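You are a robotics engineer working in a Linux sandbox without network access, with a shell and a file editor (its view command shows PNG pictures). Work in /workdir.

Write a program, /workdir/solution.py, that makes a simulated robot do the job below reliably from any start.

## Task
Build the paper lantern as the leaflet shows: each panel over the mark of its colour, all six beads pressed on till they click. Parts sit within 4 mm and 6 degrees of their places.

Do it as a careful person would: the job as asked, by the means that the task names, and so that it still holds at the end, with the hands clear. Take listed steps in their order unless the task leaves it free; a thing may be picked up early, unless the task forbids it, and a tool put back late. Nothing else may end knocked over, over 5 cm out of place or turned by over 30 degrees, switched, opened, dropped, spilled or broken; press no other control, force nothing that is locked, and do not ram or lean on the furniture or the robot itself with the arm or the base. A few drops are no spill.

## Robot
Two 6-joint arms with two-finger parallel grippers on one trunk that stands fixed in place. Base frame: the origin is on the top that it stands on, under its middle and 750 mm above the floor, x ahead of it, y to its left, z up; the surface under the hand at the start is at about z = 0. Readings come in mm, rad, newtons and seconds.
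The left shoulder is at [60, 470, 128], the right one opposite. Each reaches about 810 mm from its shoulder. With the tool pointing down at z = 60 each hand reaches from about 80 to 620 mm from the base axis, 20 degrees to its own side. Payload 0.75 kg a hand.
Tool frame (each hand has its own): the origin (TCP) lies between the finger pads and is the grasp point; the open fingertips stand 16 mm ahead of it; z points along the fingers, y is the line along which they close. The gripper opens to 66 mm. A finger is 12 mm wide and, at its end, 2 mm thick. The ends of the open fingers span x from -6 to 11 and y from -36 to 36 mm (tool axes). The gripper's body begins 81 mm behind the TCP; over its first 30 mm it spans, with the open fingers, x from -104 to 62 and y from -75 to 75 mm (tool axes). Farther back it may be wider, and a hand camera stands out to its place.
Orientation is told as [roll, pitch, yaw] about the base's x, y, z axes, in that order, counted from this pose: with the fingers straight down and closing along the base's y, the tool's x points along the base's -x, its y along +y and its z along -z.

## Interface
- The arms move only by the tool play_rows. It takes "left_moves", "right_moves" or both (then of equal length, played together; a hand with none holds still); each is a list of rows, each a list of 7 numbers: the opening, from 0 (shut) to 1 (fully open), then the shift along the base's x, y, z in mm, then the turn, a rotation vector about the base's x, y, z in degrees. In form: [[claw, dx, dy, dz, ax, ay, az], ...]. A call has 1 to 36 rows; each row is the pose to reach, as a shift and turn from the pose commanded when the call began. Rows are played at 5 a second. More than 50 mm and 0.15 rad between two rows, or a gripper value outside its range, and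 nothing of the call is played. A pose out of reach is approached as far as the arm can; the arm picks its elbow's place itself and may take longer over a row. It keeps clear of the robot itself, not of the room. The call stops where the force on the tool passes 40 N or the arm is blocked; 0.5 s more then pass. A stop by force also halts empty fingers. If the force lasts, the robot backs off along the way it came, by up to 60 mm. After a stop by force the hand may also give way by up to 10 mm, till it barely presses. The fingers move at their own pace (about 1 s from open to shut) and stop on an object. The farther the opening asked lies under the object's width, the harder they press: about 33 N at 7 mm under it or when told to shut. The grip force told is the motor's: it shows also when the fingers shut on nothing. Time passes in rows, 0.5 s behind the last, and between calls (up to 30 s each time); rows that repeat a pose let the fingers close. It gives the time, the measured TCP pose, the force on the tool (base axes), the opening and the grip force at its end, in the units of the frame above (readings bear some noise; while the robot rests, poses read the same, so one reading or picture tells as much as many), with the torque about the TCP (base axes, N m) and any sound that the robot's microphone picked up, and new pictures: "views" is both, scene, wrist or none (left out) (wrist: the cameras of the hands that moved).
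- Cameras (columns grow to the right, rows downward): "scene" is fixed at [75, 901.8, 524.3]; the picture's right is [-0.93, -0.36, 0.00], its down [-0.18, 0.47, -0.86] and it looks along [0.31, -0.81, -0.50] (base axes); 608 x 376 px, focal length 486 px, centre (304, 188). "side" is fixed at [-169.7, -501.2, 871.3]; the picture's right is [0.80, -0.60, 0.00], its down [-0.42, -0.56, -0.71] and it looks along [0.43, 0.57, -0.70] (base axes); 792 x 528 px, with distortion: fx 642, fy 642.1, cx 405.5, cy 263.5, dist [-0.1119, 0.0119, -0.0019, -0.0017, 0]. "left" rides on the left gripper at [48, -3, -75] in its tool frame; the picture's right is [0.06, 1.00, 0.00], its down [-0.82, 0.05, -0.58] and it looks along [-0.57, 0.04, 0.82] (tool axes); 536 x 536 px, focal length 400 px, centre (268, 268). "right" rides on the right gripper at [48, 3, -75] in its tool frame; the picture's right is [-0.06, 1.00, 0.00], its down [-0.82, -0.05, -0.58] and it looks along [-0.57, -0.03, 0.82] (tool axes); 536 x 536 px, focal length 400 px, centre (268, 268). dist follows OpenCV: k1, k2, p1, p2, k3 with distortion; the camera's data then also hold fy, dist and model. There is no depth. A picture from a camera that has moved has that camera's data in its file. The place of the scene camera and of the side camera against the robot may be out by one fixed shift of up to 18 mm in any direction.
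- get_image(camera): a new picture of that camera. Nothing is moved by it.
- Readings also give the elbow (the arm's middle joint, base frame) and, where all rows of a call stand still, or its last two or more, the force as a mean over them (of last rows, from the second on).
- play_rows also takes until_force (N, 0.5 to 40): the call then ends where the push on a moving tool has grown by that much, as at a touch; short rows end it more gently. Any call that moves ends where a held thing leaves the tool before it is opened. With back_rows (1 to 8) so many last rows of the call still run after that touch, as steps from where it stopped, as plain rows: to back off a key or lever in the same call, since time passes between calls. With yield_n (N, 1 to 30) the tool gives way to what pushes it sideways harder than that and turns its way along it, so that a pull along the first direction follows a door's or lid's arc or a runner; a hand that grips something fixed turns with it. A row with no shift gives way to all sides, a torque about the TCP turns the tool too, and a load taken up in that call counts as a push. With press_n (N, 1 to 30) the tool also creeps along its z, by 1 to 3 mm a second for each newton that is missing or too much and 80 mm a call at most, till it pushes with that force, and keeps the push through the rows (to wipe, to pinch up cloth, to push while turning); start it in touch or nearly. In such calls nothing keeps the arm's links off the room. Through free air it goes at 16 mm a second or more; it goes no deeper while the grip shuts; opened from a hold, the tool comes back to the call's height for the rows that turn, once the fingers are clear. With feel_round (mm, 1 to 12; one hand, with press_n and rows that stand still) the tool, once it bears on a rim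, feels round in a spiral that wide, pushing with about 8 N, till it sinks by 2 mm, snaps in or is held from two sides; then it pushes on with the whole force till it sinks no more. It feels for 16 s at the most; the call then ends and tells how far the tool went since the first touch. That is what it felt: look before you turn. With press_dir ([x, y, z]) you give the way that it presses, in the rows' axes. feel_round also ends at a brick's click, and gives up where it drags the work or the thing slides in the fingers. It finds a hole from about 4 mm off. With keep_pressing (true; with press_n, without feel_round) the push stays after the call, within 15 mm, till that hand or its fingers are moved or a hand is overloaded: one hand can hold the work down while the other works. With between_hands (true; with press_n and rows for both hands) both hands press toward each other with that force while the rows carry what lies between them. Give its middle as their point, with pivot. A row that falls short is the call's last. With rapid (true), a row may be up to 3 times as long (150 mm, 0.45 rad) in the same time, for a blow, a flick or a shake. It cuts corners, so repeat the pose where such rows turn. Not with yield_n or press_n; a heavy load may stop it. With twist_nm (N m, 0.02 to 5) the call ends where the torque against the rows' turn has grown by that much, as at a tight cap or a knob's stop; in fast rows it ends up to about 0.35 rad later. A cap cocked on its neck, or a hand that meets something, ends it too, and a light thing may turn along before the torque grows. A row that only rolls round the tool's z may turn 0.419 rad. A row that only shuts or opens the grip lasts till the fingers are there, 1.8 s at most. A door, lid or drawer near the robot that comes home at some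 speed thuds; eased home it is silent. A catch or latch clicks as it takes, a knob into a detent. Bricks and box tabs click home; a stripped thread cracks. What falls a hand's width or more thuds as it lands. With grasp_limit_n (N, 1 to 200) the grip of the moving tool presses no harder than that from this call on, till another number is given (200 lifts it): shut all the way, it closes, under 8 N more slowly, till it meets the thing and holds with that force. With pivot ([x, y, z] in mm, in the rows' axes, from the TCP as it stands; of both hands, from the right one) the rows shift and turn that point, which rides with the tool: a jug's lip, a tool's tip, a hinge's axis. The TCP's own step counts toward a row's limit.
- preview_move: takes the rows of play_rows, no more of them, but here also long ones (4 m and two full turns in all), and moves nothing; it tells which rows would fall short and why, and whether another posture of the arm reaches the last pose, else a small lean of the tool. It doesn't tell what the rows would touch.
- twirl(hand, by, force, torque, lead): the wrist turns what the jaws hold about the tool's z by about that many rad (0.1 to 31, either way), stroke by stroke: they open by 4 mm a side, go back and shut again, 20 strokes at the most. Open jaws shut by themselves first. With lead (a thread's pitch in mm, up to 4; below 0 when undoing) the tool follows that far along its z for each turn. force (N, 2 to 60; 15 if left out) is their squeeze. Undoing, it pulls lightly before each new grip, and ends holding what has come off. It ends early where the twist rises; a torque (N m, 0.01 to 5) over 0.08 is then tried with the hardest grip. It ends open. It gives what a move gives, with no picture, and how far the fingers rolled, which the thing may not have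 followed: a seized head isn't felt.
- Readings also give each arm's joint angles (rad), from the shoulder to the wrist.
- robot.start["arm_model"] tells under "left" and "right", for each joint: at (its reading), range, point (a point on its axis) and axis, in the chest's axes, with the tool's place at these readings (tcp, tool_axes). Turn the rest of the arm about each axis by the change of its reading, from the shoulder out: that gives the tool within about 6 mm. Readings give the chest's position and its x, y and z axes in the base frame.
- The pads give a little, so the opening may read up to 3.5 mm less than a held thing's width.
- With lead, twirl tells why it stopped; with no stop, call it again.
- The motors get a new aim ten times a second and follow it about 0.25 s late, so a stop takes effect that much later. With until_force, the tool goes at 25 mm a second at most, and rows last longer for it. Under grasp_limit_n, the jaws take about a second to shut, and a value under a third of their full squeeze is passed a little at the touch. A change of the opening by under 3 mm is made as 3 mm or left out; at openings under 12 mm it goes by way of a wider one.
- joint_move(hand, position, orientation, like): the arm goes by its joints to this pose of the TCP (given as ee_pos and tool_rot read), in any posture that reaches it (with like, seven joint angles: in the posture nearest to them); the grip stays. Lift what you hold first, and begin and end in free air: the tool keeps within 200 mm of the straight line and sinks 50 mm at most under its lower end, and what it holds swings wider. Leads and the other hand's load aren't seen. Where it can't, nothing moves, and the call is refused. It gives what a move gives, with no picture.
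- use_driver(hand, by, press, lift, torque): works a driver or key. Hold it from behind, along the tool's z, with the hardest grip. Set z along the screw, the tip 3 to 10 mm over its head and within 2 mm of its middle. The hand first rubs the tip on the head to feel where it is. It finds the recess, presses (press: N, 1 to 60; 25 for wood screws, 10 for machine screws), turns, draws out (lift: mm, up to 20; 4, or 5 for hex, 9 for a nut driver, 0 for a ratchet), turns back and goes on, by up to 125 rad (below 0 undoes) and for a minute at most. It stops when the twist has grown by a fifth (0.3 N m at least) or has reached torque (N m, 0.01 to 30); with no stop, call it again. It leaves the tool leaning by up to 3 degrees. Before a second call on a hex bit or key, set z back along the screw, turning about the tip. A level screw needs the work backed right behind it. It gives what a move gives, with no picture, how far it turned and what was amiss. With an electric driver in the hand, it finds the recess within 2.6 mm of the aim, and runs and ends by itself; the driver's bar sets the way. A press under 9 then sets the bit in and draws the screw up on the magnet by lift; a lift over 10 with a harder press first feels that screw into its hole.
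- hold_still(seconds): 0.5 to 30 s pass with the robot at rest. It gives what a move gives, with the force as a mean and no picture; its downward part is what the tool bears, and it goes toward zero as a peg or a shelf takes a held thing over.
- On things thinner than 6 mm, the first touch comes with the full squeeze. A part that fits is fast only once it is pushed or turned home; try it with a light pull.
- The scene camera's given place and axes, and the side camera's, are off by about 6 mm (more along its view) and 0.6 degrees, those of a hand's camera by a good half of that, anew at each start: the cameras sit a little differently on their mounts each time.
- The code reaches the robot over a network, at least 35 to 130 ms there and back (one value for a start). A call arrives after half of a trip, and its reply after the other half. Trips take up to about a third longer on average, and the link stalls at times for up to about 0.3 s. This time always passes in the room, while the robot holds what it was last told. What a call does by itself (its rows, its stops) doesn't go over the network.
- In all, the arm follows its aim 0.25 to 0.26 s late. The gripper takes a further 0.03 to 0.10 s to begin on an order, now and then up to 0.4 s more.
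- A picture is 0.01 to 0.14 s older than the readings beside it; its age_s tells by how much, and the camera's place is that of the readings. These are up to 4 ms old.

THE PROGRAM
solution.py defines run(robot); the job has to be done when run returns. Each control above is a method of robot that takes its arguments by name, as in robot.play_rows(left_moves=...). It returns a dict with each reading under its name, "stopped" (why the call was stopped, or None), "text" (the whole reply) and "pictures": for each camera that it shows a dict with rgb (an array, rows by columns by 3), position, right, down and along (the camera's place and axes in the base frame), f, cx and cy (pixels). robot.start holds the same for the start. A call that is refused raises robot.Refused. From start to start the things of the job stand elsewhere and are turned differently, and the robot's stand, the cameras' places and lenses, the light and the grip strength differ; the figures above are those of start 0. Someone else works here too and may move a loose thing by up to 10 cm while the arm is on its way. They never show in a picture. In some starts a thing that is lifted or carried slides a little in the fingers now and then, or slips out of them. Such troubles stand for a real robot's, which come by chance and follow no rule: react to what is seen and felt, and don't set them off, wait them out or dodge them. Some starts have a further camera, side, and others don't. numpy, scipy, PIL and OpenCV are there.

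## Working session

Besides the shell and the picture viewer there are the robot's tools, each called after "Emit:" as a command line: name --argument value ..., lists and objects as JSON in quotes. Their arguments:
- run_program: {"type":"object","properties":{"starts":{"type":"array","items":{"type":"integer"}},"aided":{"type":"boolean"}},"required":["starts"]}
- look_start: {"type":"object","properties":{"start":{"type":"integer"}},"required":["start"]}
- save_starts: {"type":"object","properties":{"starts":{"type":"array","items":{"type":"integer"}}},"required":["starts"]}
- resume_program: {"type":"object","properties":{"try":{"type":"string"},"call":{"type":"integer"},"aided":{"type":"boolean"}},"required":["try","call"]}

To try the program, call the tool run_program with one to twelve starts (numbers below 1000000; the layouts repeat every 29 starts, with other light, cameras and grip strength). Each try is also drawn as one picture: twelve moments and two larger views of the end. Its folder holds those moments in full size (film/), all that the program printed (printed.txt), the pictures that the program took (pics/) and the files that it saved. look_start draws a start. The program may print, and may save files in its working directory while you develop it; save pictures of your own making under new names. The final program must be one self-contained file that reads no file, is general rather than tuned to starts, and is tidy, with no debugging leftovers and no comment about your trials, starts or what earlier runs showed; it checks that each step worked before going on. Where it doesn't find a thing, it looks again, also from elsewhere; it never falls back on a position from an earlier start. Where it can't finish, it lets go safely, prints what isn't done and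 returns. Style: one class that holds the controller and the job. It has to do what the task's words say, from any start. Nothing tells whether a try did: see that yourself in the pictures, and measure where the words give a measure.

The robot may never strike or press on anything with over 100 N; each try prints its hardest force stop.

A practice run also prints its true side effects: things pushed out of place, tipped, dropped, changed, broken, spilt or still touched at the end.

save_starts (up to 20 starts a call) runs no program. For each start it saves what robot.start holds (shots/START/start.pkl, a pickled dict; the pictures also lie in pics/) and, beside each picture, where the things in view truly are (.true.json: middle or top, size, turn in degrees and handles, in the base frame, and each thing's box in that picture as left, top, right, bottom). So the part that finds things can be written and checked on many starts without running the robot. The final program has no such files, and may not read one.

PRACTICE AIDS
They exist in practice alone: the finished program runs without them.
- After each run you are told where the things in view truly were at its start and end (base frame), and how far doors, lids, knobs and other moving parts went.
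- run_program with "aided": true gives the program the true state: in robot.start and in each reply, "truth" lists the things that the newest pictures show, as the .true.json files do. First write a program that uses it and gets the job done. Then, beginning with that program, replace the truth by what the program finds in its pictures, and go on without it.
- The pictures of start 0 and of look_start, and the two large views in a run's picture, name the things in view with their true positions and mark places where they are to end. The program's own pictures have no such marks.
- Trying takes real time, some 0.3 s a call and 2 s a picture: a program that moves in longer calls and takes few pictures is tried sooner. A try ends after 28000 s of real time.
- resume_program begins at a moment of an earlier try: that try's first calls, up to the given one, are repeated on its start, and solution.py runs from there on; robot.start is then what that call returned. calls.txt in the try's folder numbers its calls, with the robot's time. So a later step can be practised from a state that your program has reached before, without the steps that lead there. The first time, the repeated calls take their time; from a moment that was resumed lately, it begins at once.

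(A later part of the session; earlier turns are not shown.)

```bash
cd /workdir && cat src/a_head.py src/b_vision.py
```

```text
"""Builds the paper lantern: posts, candle, roof, beads, then the red, yellow and green panels."""
import functools
import itertools
import re
from types import SimpleNamespace as Record

import cv2
import numpy as np
from scipy.sparse.csgraph import dijkstra
from scipy.spatial import ConvexHull
from scipy.spatial.distance import cdist
from scipy.spatial.transform import Rotation

JOINTS = [0, 1, 3, 4, 5, 6]
UP = np.array([0.0, 0.0, 1.0])
OPENING = 66.0
BAND = np.array([4.0, 10.0, 8.0, 3.5, 3.5, 4.0]) / 1000    # half the dead band of each joint, rad
SAG = np.array([6.0, 20.0, 28.0, 8.0, 16.0, 8.0]) / 1000    # the most that each joint hangs off its command, rad
REACH = np.array([400.0, 450.0, 400.0, 200.0, 250.0, 120.0])    # about how far each joint swings the hand, mm / rad
STIFFNESS = np.array([43.0, 265.0, 227.0, 10.4, 37.0, 10.4]) * 1000    # of each joint, N mm / rad
FINGER = np.array([(7.5, -0.5, 17), (7.5, 3.5, 17), (-7, -0.5, 17), (19, 22, -30), (17, 70, -45),
                   (-15, 70, -55), (-33, 4, -55)])    # what hides the hand camera's view
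AREAS = {"left": (250, 900), "middle": (20, 250), "right": (-900, 20)}    # strips of the table, by y

# The kit, in mm. A part's frame has its origin under its middle; a hexagon has a corner on x.
BASE_TOP = 32.0
POST_CIRCLE = 82.0
SLOT_APOTHEM = 71.0
ROOF_THICK = 8.0
BOARD_TOP = 8.0
HOLE_FLOOR = 8.0
POST_SHOULDER = 143.5

# For each kind: its width in the grip, the fingers' gap around it, how far the hand may be off as it grips, the height
# of its middle, the height over its seat at which the seat takes it, and that up to which the way down is narrow.
KINDS = {"post": Record(width=12.0, spread=34.0, play=8.0, middle=82.0, engage=24.0, above=44.0),
         "candle": Record(width=37.8, spread=54.0, play=6.0, middle=24.0, engage=8.0, above=90.0),
         "roof": Record(width=26.0, spread=48.0, play=9.0, middle=8.0, engage=20.5, above=45.0),
         "bead": Record(width=17.8, spread=27.0, play=5.0, middle=9.0, engage=12.5, above=40.0),
         "panel": Record(width=12.0, spread=26.0, play=6.0, middle=76.0, engage=138.0, above=0.0)}
TAB_ENDS = Record(width=56.0, spread=OPENING, play=8.0)    # more ways to pinch a panel
SIDES = Record(width=61.0, spread=OPENING, play=8.0)
EDGE = Record(width=5.0, spread=26.0, play=8.0)
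POOR = -20.0    # the fitness under which a grasp is a last resort
ALL_ROUND = np.radians(np.arange(0, 360, 15))

# Colour weights that are higher inside a feature than around it.
TINT = {"red": (1.0, -0.6, -0.4), "yellow": (0.3, 0.7, -0.8), "green": (-0.6, 1.0, -0.2),
        "gold": (0.55, 0.1, -1.0), "dark": (-0.4, -0.3, -0.3), "any": (0.0, 0.0, 0.0)}
# The hue, how far it may be off, and the saturations from which the colour is possible and sure.
HUES = {"bead": (40, 20, 0.55, 0.8), "red": (2, 13, 0.42, 0.56), "yellow": (55, 17, 0.31, 0.41),
        "green": (130, 40, 0.2, 0.34)}


# ---------------------------------------------------------------- geometry

def pose(rot=None, pos=(0, 0, 0)):
    out = np.eye(4)
    out[:3, 3] = pos
    if rot is not None:
        out[:3, :3] = rot
    return out


def rotation(vector):
    return cv2.Rodrigues(np.asarray(vector, float))[0]


def rotvec(rot):
    return Rotation.from_matrix(rot[:3, :3]).as_rotvec()


def yawed(angle, pos=(0, 0, 0)):
    return pose(rotation(UP * angle), pos)


def yaw_of(frame):
    return np.arctan2(frame[1, 0], frame[0, 0])


def inverse(frame):
    return pose(frame[:3, :3].T, -frame[:3, :3].T @ frame[:3, 3])


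def apply(frame, points):
    return np.asarray(points, float) @ frame[:3, :3].T + frame[:3, 3]


def shifted(frame, shift):
    return pose(frame[:3, :3], frame[:3, 3] + shift)


def raised(frame, height):
    return shifted(frame, UP * height)


def backed(frame, distance):
    """The tool's pose drawn back along its fingers."""
    return shifted(frame, -distance * frame[:3, 2])


def nudged(frame, step):
    """The frame turned about its own origin by step[:3] and shifted by step[3:]."""
    return pose(rotation(step[:3]) @ frame[:3, :3], frame[:3, 3] + step[3:])


def gap(start, end):
    """The step that nudges start into end."""
    return np.r_[rotvec(end[:3, :3] @ start[:3, :3].T), end[:3, 3] - start[:3, 3]]


def apart(first, second):
    return np.linalg.norm(first[:3, 3] - second[:3, 3])


def unit(vectors):
    return vectors / np.maximum(np.linalg.norm(vectors, axis=-1, keepdims=True), 1e-9)


def wrap(angle, period=2 * np.pi):
    return (angle + period / 2) % period - period / 2


def level(angle):
    return np.array([np.cos(angle), np.sin(angle), 0.0])


def tool_pose(pos, heading, lean=0.0, roll=0.0):
    """Fingers down, then leaning out along the heading; at roll 0 the camera is behind them."""
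    rot = rotation(UP * heading) @ rotation([0, -lean, 0]) @ np.diag([-1.0, 1.0, -1.0])
    return pose(rot @ rotation(UP * roll), pos)


def pointing(axis, pos):
    """The frame at pos with its z along the axis and its y level."""
    return yawed(np.arctan2(axis[1], axis[0]), pos) @ pose(rotation((0, np.arccos(np.clip(axis[2], -1, 1)), 0)))


def all_round(frame, step=15):
    """The frame turned to all sides, in steps of so many degrees, about the z axis that it is given in."""
    return [yawed(turn) @ frame for turn in np.radians(np.arange(0, 360, step))]


def round_grasp(height, lean, depth, off=2.4):
    """The hand on a round part, leaning so many degrees. Its fingertips reach so deep beyond that height on
    the part's axis; their middle lies off the tool's axis."""
    return tool_pose(height * UP, 0, np.radians(lean)) @ pose(None, (-off, 0, depth - 16))


def tilt_of(frame):
    return np.degrees(np.arccos(np.clip(frame[2, 2], -1, 1)))


def lever(point, origin):
    """Maps a (turn, shift) step about origin to the same step about point."""
    out = np.eye(6)
    out[3:, :3] = np.cross(np.eye(3), point - origin).T
    return out


# ---------------------------------------------------------------- shapes
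# A shape is a list of convex pieces, each a cloud of points in the part's frame.

def turned(*profile):
    """A solid of revolution with these (radius, height) corners."""
    spokes = np.array([level(a) for a in np.arange(48) * np.pi / 24])
    return np.vstack([radius * spokes + height * UP for radius, height in profile])


def block(half_x, half_y, low, high):
    return np.array(list(itertools.product((-half_x, half_x), (-half_y, half_y), (low, high))), float)


def hexagon(apothem, low, high):
    return np.array([apothem / np.cos(np.pi / 6) * level(k * np.pi / 3) + z * UP
                     for k in range(6) for z in (low, high)])


SHAPES = {
    "base": [hexagon(85, 0, BASE_TOP), turned((24.2, BASE_TOP), (24.2, 40))],
    "post": [turned((4.2, 0), (6, 2), (6, 143.5)), turned((3, 143.5), (3, 160), (1.2, 164))],
    "cup": [turned((11, 0), (11, 20))],
    "candle": [turned((18, 0), (19, 0.9), (19.1, 48.1), (18.2, 49.6)),
               turned((2.1, 46), (4, 52.4), (3.8, 57.8), (0.7, 68))],
    "roof": [hexagon(84.8, 0, ROOF_THICK), turned((13, 20), (13, 39), (8, 44))],
    "bead": [turned((7.5, 0), (8.6, 2.4), (8.9, 6), (8.9, 9), (8.7, 12.2), (7.5, 15.2), (5.5, 17.2), (3, 18.5),
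                    (0.5, 19))],
    "panel": [block(2.5, 30.5, 0, 138), block(6, 28, 138, 152)],
    "rack": [block(9, 36, 0, 25)],
    "board": [block(155, 110, 0, BOARD_TOP)],
    "foot": [turned((105, 0), (105, 12)), turned((68, 12), (68, 90)), turned((55, 90), (55, 190))],
    "pole": [turned((50, -200), (50, 400))]}
LOOSE = (1.0, 1.0, 1.0, 99, 99, 99)    # slacks for a fit: any pose, or a level one at its height
LEVEL = (1e-4, 1e-4, 0.2, 20, 20, 1)


def distance(shape, frame, points):
    """How far each point is from the round or boxed bounds of the shape's pieces."""
    local, nearest = apply(inverse(frame), points), np.inf
    for piece in shape:
        low, high = piece.min(0), piece.max(0)
        outside = np.maximum(local - high, low - local)
        if len(piece) > 8:
            outside[..., 0] = np.linalg.norm(local[..., :2], axis=-1) - high[0]
            outside = outside[..., ::2]
        nearest = np.minimum(nearest, np.linalg.norm(np.maximum(outside, 0), axis=-1)
                             + np.minimum(outside.max(-1), 0))
    return nearest


@functools.lru_cache
def hand_balls(opening):
    """Balls (x, y, z, radius) in the tool frame that fill the hand."""
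    balls = [(52, 0, -80, 15), (30, 0, -82, 12), (-40, 0, -122, 20), (-64, 0, -117, 26), (-83, 0, -110, 26)]
    balls += [(0, 0, z, 31) for z in range(-110, -215, -25)]
    balls += [(x, y, -80, 13) for x in (-6, 6) for y in np.linspace(-64, 64, 9)]
    for z, thick in ((14.5, 3), (10, 5), (4, 7.5), (-4, 11), (-15, 16), (-28, 21), (-43, 26), (-58, 22)):
        radius = thick / 2
        balls += [(x, side * (opening / 2 + radius), z, radius) for side in (-1, 1)
                  for x in np.linspace(0.41 * z - 9.2 + radius, 11.8 - 0.24 * z - radius, 3)]
    return np.array(balls, float)


def placed_balls(balls, frame):
    return np.c_[apply(frame, balls[:, :3]), balls[:, 3]]


def skin(shape):
    """Small balls all over a shape."""
    points = np.vstack([np.linspace(first, second, int(np.linalg.norm(second - first) / 12) + 2)
                        for piece in shape
                        for first, second in itertools.combinations(piece[::6 if len(piece) > 12 else 1], 2)])
    cells = np.unique(np.floor(points / 13), axis=0, return_index=True)[1]
    return np.c_[points[cells], np.full(len(cells), 1.0)]


SKINS = {kind: skin(SHAPES[kind]) for kind in ("post", "candle", "roof", "bead", "panel")}
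PLANES = {kind: [np.unique(ConvexHull(piece[::4 if len(piece) > 12 else 1]).equations.round(3), axis=0)
                 for piece in shape] for kind, shape in SHAPES.items()}
BOUNDS = {kind: (UP * shape[-1][:, 2].max() / 2,
                 np.linalg.norm(np.vstack(shape) - UP * shape[-1][:, 2].max() / 2, axis=1).max() + 1)
          for kind, shape in SHAPES.items()}


def covered(kind, frame, eye, points):
    """Which points a part hides from an eye."""
    eye, points = apply(inverse(frame), eye), apply(inverse(frame), points)
    rays = points - eye - 2.5 * unit(points - eye)
    hidden = np.zeros(len(points), bool)
    for planes in PLANES[kind]:
        rate = rays @ planes[:, :3].T + 1e-9
        cross = (0.6 - planes[:, 3] - planes[:, :3] @ eye) / rate
        hidden |= np.where(rate < 0, cross, 0).max(1) < np.where(rate > 0, cross, 1).min(1).clip(max=1)
    return hidden

# ---------------------------------------------------------------- edge models
# A model is an array with one row a point: place, outward normal, normal of its face, tint.

def edge_points(places, outward, face, tint):
    places = np.asarray(places, float)
    return np.hstack([places] + [np.broadcast_to(part, places.shape)
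                                 for part in (outward, face, TINT[tint])])


def placed(model, frame):
    rot = frame[:3, :3].T
    return np.hstack([apply(frame, model[:, :3]), model[:, 3:6] @ rot, model[:, 6:9] @ rot,
                      model[:, 9:]])


def circle_edge(centre, radius, count, tint, outward=1, face=UP):
    spokes = np.array([level(a) for a in np.arange(count) * 2 * np.pi / count])
    return edge_points(centre + radius * spokes, outward * spokes, face, tint)


def box_edge(centre, along, across, corner, tint, spacing=5.0):
    """The outline of a rectangle with the two half sides given, leaving out its corners."""
    face = unit(np.cross(along, across))
    sides = []
    for side, other in ((along, across), (across, along)):
        half = max(np.linalg.norm(side) - corner, 0.0)
        steps = np.linspace(-half, half, int(2 * half / spacing) + 2)[:, None] * unit(np.array(side))
        for sign in (1, -1):
            out = sign * np.array(other, float)
            sides.append(edge_points(centre + steps + out, unit(out), face, tint))
    return np.vstack(sides)


def hexagon_edge(height):
    rim = [(84.9, y, height) for y in np.linspace(-42, 42, 12)]
    return edge_points(rim, (1, 0, 0), UP, "any")


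def outline(shape, eye, spacing=3.0, tint="any"):
    """The model of the outline that a shape shows to an eye."""
    ahead = unit(shape[0].mean(0) - eye)
    across = np.linalg.svd(ahead[None])[2][1:]

    def flat(points):
        return (1000 * (points - eye) @ across.T / ((points - eye) @ ahead)[:, None]).astype(np.float32)

    rims = [piece[cv2.convexHull(flat(piece), returnPoints=False)[:, 0]] for piece in shape]
    parts = []
    for k, rim in enumerate(rims):
        sides = np.roll(rim, -1, axis=0) - rim
        ends = np.cumsum(np.linalg.norm(np.cross(sides, unit(rim - eye)), axis=1) + 1e-9)
        steps = np.arange(spacing / 2, ends[-1], spacing)
        side = np.searchsorted(ends, steps)
        share = 1 - (ends[side] - steps) / np.diff(np.r_[0, ends])[side]
        places = rim[side] + sides[side] * share[:, None]
        face = unit(eye - places)
        outward = unit(np.cross(sides[side], face))
        outward *= np.sign(((places - rim.mean(0)) * outward).sum(1))[:, None]
        shown = np.ones(len(places), bool)
        for other in rims[:k] + rims[k + 1:]:
            shown &= ~within(flat(other), flat(places + 0.5 * outward))
        parts.append(edge_points(places, outward, face, tint)[shown])
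    return np.vstack(parts)


def within(polygon, points, margin=0.0):
    """Which points lie in a convex polygon, or within the margin of it."""
    sides = np.roll(polygon, -1, axis=0) - polygon
    inward = unit(sides[:, ::-1] * (1, -1))
    inward *= np.sign(((polygon.mean(0) - polygon) * inward).sum(1))[:, None]
    return (points @ inward.T - (polygon * inward).sum(1) >= -margin).all(1)


def post_model(eye):
    """The outlines of the post and its pin, densest at their ends."""
    body, pin = outline(SHAPES["post"], eye, 0.7), outline(SHAPES["post"][1:], eye, 0.7)
    model = np.vstack([body[body[:, 2] < 143.6], pin[(pin[:, 2] > 144) | (eye[2] > 150)]])
    at_end = np.abs(model[:, 2:3] - (0, POST_SHOULDER, 162)).min(1) < 2.5
    return np.vstack([model[at_end | (np.arange(len(model)) % 5 == 0)], circle_edge(164 * UP, 1.3, 10, "any")])


def bead_model(eye):
    return outline(SHAPES["bead"], eye, 1.0, "gold")


def candle_model(eye):
    flame = outline(SHAPES["candle"][1:], eye, 1.5, "gold")
    return np.vstack([outline(SHAPES["candle"][:1], eye, 2.5), flame[(flame[:, 2] > 50) | (eye[2] > 90)],
                      circle_edge(49.6 * UP, 15.8, 30, "dark")])


def panel_model(colour, eye):
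    """The outline, the top of the tab and the frame that is printed on the faces."""
    ink = "green" if colour == "red" else "red"
    face = (np.sign(eye[0]) * 2.5, 0, 69.5)
    frame = [box_edge(face, (0, np.sign(eye[0]) * (26 + side), 0), (0, 0, 55 + side), 3, ink, 6) for side in (1, -1)]
    frame[1][:, 3:6] *= -1
    return np.vstack([outline(SHAPES["panel"], eye, 4), box_edge(151.8 * UP, (5.8, 0, 0), (0, 27.8, 0), 2, "any", 3),
< truncated lines 354-470 >
...ior = np.diag(1 / np.square(np.r_[slack, np.repeat(play, 2) * (1 if len(views) > 1 else 1e-3)]))
    if about is not None:
        change = np.kron(np.eye(2), about[:3, :3].T) @ lever(about[:3, 3], frame[:3, 3])
        prior[:6, :6] = change.T @ prior[:6, :6] @ change
    for reach in reaches:
        rows, offsets, looked = [], [], 0
        for k, view in enumerate(views):
            model = seen_from(view, shape, frame)
            if hidden:
                model = model[~hidden(view, model[:, :3])]
            points, normal, offset, found = find_edges({**view, "middle": view["middle"] + drifts[k]},
                                                       model, reach)
            looked += len(points)
            points, normal = points[found], normal[found]
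            local = apply(inverse(view["cam"]), points)
            pull = np.c_[normal, -(normal * local[:, :2]).sum(1) / local[:, 2]] * view["f"] / local[:, 2:]
            pull = pull @ view["cam"][:3, :3].T
            rows.append(np.c_[np.cross(points - frame[:3, 3], pull), pull,
                              np.kron(np.eye(len(views))[k], normal)])
            offsets.append(offset[found])
        rows, offsets, step = np.vstack(rows), np.concatenate(offsets), np.zeros(len(prior))
        for scale in (reach, reach / 2, reach / 4, reach / 5, reach / 5):
            weight = 1 / (1 + ((offsets - rows @ step) / scale) ** 2) / max(1.0, reach / 2) ** 2
            information = rows.T @ (rows * weight[:, None])
            step = np.linalg.solve(information + prior, rows.T @ (weight * offsets)
                                   - prior @ np.r_[gap(first, frame), drifts.ravel()])
        frame, drifts = nudged(frame, step[:6]), drifts + step[6:].reshape(-1, 2)
    good = np.exp(-np.square((offsets - rows @ step) / max(0.9, 0.7 * np.mean(play)))).sum()
    return Record(frame=frame, looked=looked, good=good, share=good / max(looked, 1), information=information[:6, :6])


def edge_maps(view):
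    """For eight directions, how surely an edge runs across that direction near each pixel."""
    if "edges" not in view:
        dx, dy = (cv2.Sobel(view["soft"], -1, *order, scale=1 / 8) for order in ((1, 0), (0, 1)))
        maps = []
        for x, y, _ in map(level, np.arange(8) * np.pi / 8):
            rise = np.linalg.norm(x * dx + y * dy, axis=2) - 2 * np.linalg.norm(y * dx - x * dy, axis=2)
            maps.append(cv2.dilate(np.clip(rise / 10, 0, 1).astype(np.float32), np.ones((3, 3))))
        view["edges"] = np.where(view["free"] > 0, np.array(maps), np.nan)
    return view["edges"]


def seen_from(view, shape, frame):
    """The model in its place; shape is a model, or gives one for an eye in the part's frame."""
    return placed(shape(apply(inverse(frame), view["cam"][:3, 3])) if callable(shape) else shape, frame)


def match(views, shape, frame, shifts):
    """How well the views show a model's edges at each of these small shifts from a pose."""
    scores = []
    for view in views:
        model = seen_from(view, shape, frame)
        points = model[:, :3]
        along = project(view, points + 0.1 * np.cross(model[:, 6:9], model[:, 3:6])) - project(view, points)
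        bins = np.round(np.arctan2(along[:, 0], -along[:, 1]) * 8 / np.pi).astype(int) % 8
        maps = edge_maps(view)
        pixels = np.clip(project(view, points + shifts[:, None]) + 0.5, 0, maps.shape[1] - 1).astype(int)
        found = maps[bins, pixels[..., 1], pixels[..., 0]]
        scores.append((np.nansum(found, 1), np.isfinite(found).sum(1), np.full(len(shifts), len(points))))
    total, seen, count = np.sum(scores, 0)
    return total / np.maximum(seen, 0.6 * count)


def scan(views, shape, frame, extent, step=2.0):
    """The poses within the (x, y) extent of a pose at which a shape matches, the best first."""
    tile = np.arange(-20, 20, step)
    tile = np.array([(x, y, 0) for x in tile for y in tile])
    found = []
    for x, y in itertools.product(*(np.arange(-reach + 20, reach + 20, 40) for reach in extent)):
        middle = shifted(frame, (x, y, 0))
        scores = match(views, shape, middle, tile)
        for _ in range(2):
            best = scores.argmax()
            found.append((scores[best], shifted(middle, tile[best])))
            scores[np.linalg.norm(tile - tile[best], axis=1) < 14] = 0
    return sorted(found, key=lambda item: -item[0])


def colour_masks(view):
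    hue, saturation, value = cv2.split(cv2.cvtColor(view["soft"] / 255, cv2.COLOR_RGB2HSV))
    return {"yellow": (hue > 42) & (hue < 75) & (saturation > 0.3) & (value > 0.55),
            "green": (hue > 100) & (hue < 175) & (saturation > 0.22) & (value > 0.3),
            "red": (np.abs(wrap(hue, 360)) < 16) & (saturation > 0.45) & (value > 0.55)}


def find_base(view):
    """Guesses at the base's pose and its marks' colours from patches of the marks' size."""
    patches = []
    for colour, mask in colour_masks(view).items():
        mask = cv2.morphologyEx(mask.astype(np.uint8), cv2.MORPH_OPEN, np.ones((3, 3)))
        for outline in cv2.findContours(mask, cv2.RETR_LIST, cv2.CHAIN_APPROX_NONE)[0]:
            flat = on_level(view, outline[:, 0], BASE_TOP)[:, :2].astype(np.float32)
            centre, size, turn = cv2.minAreaRect(flat)
            if 30 < max(size) < 56 and 10 < min(size) < 24:
                patches.append((colour, np.array(centre), np.radians(turn + 90 * (size[0] > size[1]))))
    guesses = []
    for (_, centre, across), flip in itertools.product(patches, (0, np.pi)):
        marks = np.array([53 * level(across + flip + k * np.pi / 3)[:2] for k in range(6)])
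        pairs = [(k, patch) for k in range(6) for patch in patches
                 if np.linalg.norm(centre - marks[0] + marks[k] - patch[1]) < 14]
        colours = {k % 3: patch[0] for k, patch in pairs}
        if len(set(colours.values())) == 2 and len(colours) == 2:
            colours[3 - sum(colours)] = ({"red", "yellow", "green"} - set(colours.values())).pop()
        if len(pairs) >= 3 and len(set(colours.values())) == 3:
            middle = np.mean([patch[1] - marks[k] for k, patch in pairs], 0)
            guesses.append((len(pairs), yawed(across + flip - np.pi / 6, (*middle, 0)),
                            tuple(colours[k % 3] for k in range(6))))
    return [guess[1:] for guess in sorted(guesses, key=lambda guess: -guess[0])[:3]]


def find_roof(view, middle, extent):
    """Guesses at the roof's pose: its circles give the place, its slots the turn."""
    guesses = []
    for _, frame in scan([view], roof_circles()[::2], pose(None, middle), extent, 2.5)[:3]:
        turns = [frame @ yawed(angle) for angle in np.radians(np.arange(0, 60, 2))]
        guesses.append(max(turns, key=lambda turn: match([view], roof_model(), turn, np.zeros((1, 3)))[0]))
    return guesses


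def find_panels(views, middle, extent):
    """Guesses at the poses and colours of upright panels, from the tops of their tabs."""
    top = box_edge(152 * UP, (6, 0, 0), (0, 28, 0), 2, "any", 6)
    found = [item for turn in np.radians(np.arange(0, 180, 5)) for item in scan(views, top, yawed(turn, middle), extent)]
    masks, guesses = [colour_masks(view) for view in views], []
    for _, frame in sorted((item for item in found if item[0] > 0.76), key=lambda item: -item[0]):
        places = apply(frame, [(0, y, 152) for y in range(-24, 25, 6)])
        shares = {colour: np.mean([sample(mask[colour].astype(np.float32), project(view, places)[None])
                                   for view, mask in zip(views, masks)]) for colour in masks[0]}
        colour = max(shares, key=shares.get)
        if shares[colour] > 0.3 and all(apart(frame, guess[0]) > 8 for guess in guesses):
            guesses.append((frame, colour))
    return guesses


def bars(view):
    """How surely each pixel lies in a pale bar of a lying post's width with two sharp flanks."""
    grey, grid, best = view["soft"].mean(2), np.mgrid[-20:21, -20:21].T, 0
    layers = np.dstack([grey / 2, grey - cv2.GaussianBlur(grey, (0, 0), 2.5)])
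    for x, y, _ in map(level, np.arange(24) * np.pi / 24):
        across, along = grid @ (x, y), grid @ (-y, x)
        kernel = across * np.exp(-across ** 2 / 1.5 - along ** 2 / 200)
        rise = cv2.filter2D(layers, -1, kernel / np.abs(kernel).sum())
        flanks = [cv2.dilate((side * rise).min(2), np.uint8((abs(side * across + 5.5) < 2.2) & (abs(along) < 0.8)))
                  for side in (1, -1)]
        best = np.maximum(best, np.minimum(*flanks))
    return np.clip((best - 1.8) / 2, 0, 1)


def likeness(view, kind):
    """How much each pixel has the white of the candle, a post's look, the gold of a bead or a panel's colour."""
    hue, saturation, value = cv2.split(cv2.cvtColor(view["soft"] / 255, cv2.COLOR_RGB2HSV))
    if kind == "candle":
        return np.clip((0.3 - saturation) / 0.12, 0, 1) * np.clip((value - 0.55) / 0.3, 0, 1)
    if kind == "post":
        return cv2.dilate(bars(view) * ((abs(hue - 42) < 14) & (saturation > 0.15) & (value > 0.55)), np.ones((5, 5)))
    middle, off, least, sure = HUES[kind]
    hue = wrap(hue - middle, 360)
    if kind == "yellow":
        saturation += hue / 60    # wood is both paler and redder
    return (np.clip((saturation - least) / (sure - least), 0, 1) * np.clip((value - 0.2) / 0.2, 0, 1)
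            * (np.abs(hue) < off)).astype(np.float32)


def spots(views, kind, middle, extent, radius, hidden):
    """Places level with middle that have the kind's colour over the radius and not around, the best first."""
    grid = np.stack(np.meshgrid(*(np.arange(-reach, reach, radius / 6) for reach in extent), [0]), -1)
    grid = grid[:, :, 0] + middle
    spread = np.hypot(*np.mgrid[-12:13, -12:13])
    scores = []
    for view in views:
        pixels = project(view, grid)
        shown = in_sight(view, pixels)
        shown[shown] = ~hidden(view, grid[shown])
        shown, means = shown.astype(np.float32), []
        for ring in (spread < 5.5, (spread > 8.5) & (spread < 12)):
            total, weight = (cv2.filter2D(layer, -1, (ring / ring.sum()).astype(np.float32))
                             for layer in (sample(likeness(view, kind), pixels) * shown, shown))
            means.append(np.where(weight > 0.5, total / np.maximum(weight, 0.5), np.nan))
        scores.append(means[0] - means[1])
    score = np.nansum(scores, 0) / (np.isfinite(scores).sum(0) + 0.3)
    peaks = (score == cv2.dilate(score, np.ones((13, 13)))) & (score > 0.15)
    return sorted(zip(score[peaks], grid[peaks]), key=lambda spot: -spot[0])


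def with_evidence(view, part, known):
    """The view with two more layers: how much each pixel looks like the part, and whether it could show it."""
    like = cv2.morphologyEx(likeness(view, part.colour or part.kind), cv2.MORPH_CLOSE, np.ones((5, 5)))
    telling = view["free"].copy()
    for other in (other for other in known if other.kind in (*KINDS, "base")):
        cover = np.zeros_like(telling)
        for piece in other.shape:
            pixels = project(view, apply(other.frame, piece)).clip(-5000, 5000)
            cv2.fillConvexPoly(cover, cv2.convexHull(pixels.astype(np.int32)), 1)
        unlike = other.seat is None and other.colour not in (None, part.colour)
        telling[cv2.dilate(cover, np.ones((5, 5))) > unlike * 2 * like] = 0
    return {**view, "evidence": cv2.GaussianBlur(np.dstack([like * telling, telling]).astype(np.float32), (0, 0), 1.5)}


def ends_shown(views, part, frame):
    """From -1 to 1: how much more the views look like a post or a panel just within its ends than just beyond."""
    length, half = 2 * KINDS[part.kind].middle, part.shape[0][:, 1].max()
    places = apply(frame, [(0, y * half, z) for z in (6, length - 6, -7, length + 7) for y in (-0.6, 0, 0.6)])
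    found = np.array([sample(view["evidence"], project(view, places)[None])[0, :, 0] for view in views])
    return found[:, :6].mean() - found[:, 6:].mean()


def fallen_pose(views, part, middle, extent, random):
    """The pose of its middle at which a post or a panel, turned anyhow, best covers its colour, and how well."""
    half = part.shape[0].max(0) * (1, 1, 0) + KINDS[part.kind].middle * UP
    lines = np.r_[half[1] * np.array([-0.9, 0, 0.9]), -half[1] - 8, half[1] + 8]
    probes = np.array(list(itertools.product([0], lines, np.linspace(-1, 1, 11) * half[2])))
    inside = np.abs(probes[:, 1]) < half[1]
    middles = middle + random.uniform(-1, 1, (20000, 3)) * extent
    turns = Rotation.from_euler("ZYZ", random.normal(np.pi / 2, (9, 0.4, 9), (20000, 3)))
    for scale in np.geomspace(1, 0.04, 16):
        axes, scores, shares = turns.as_matrix(), 0, []
        for view in views:
            found = sample(view["evidence"], project(view, middles[:, None] + probes @ axes.transpose(0, 2, 1)))
            (colour, shown), beside = found[:, inside].mean(1).T, found[:, ~inside, 0].mean(1)
            away = view["cam"][:3, 3] - middles
            area = np.abs(away[:, None] @ axes)[:, 0] @ (1 / half) / np.linalg.norm(away, axis=1) ** 3
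            scores += area * (colour - 0.7 * beside - 0.4 * (1 - scale) * shown)
            shares.append(colour - 0.7 * beside)
        best = np.argsort(-scores)[:60]
        result = pose(axes[best[0]], middles[best[0]]), np.mean(shares, 0)[best[0]]
        middles = np.repeat(middles[best], 40, 0) + scale * random.normal(0, 12, (2400, 3))
        middles = middles.clip((0, -400, 3), (570, 800, 110))
        turns = Rotation.from_rotvec(scale * random.normal(0, 0.2, (2400, 3))) * turns[np.repeat(best, 40)]
    return result


def hole_evidence(views, frame):
    """From -1 to 1: whether a bead's hole is dark in the views that should show it."""
    votes = []
    for view in views:
        if unit(frame[:3, 3] - view["cam"][:3, 3]) @ frame[:3, 2] > 0.45:
            places = np.vstack([UP, circle_edge((0, 0, 0), 6, 12, "any")[:, :3]])
            red = sample(view["soft"], project(view, apply(frame, places))[None])[0, :, 0]
            votes.append(np.clip((0.55 - red[0] / np.median(red[1:])) / 0.15, -1, 1))
    return np.mean(votes) if votes else 0.0


def meeting(views, kind, spot, radius):
    """Where the lines of sight to a patch of the kind's colour near the spot meet."""
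    normal = np.diag([1e-3, 1e-3, 0.03])
    pull = normal @ spot
    for view in views:
        found = spots([view], kind, spot, (4 * radius, 4 * radius), radius, lambda _, grid: grid[:, 2] < 0)
        for _, place in [item for item in found if np.linalg.norm(item[1] - spot) < 1.7 * radius][:1]:
            ray = unit(place - view["cam"][:3, 3])
            across = np.eye(3) - np.outer(ray, ray)
            normal, pull = normal + across, pull + across @ place
    return np.linalg.solve(normal, pull)


def tipped_axes(*tilts):
    """Up, and for each (tilt, count) so many directions all round at that tilt."""
    return [UP] + [np.cos(tilt) * UP + np.sin(tilt) * level(k * 2 * np.pi / count)
                   for tilt, count in tilts for k in range(count)]
```

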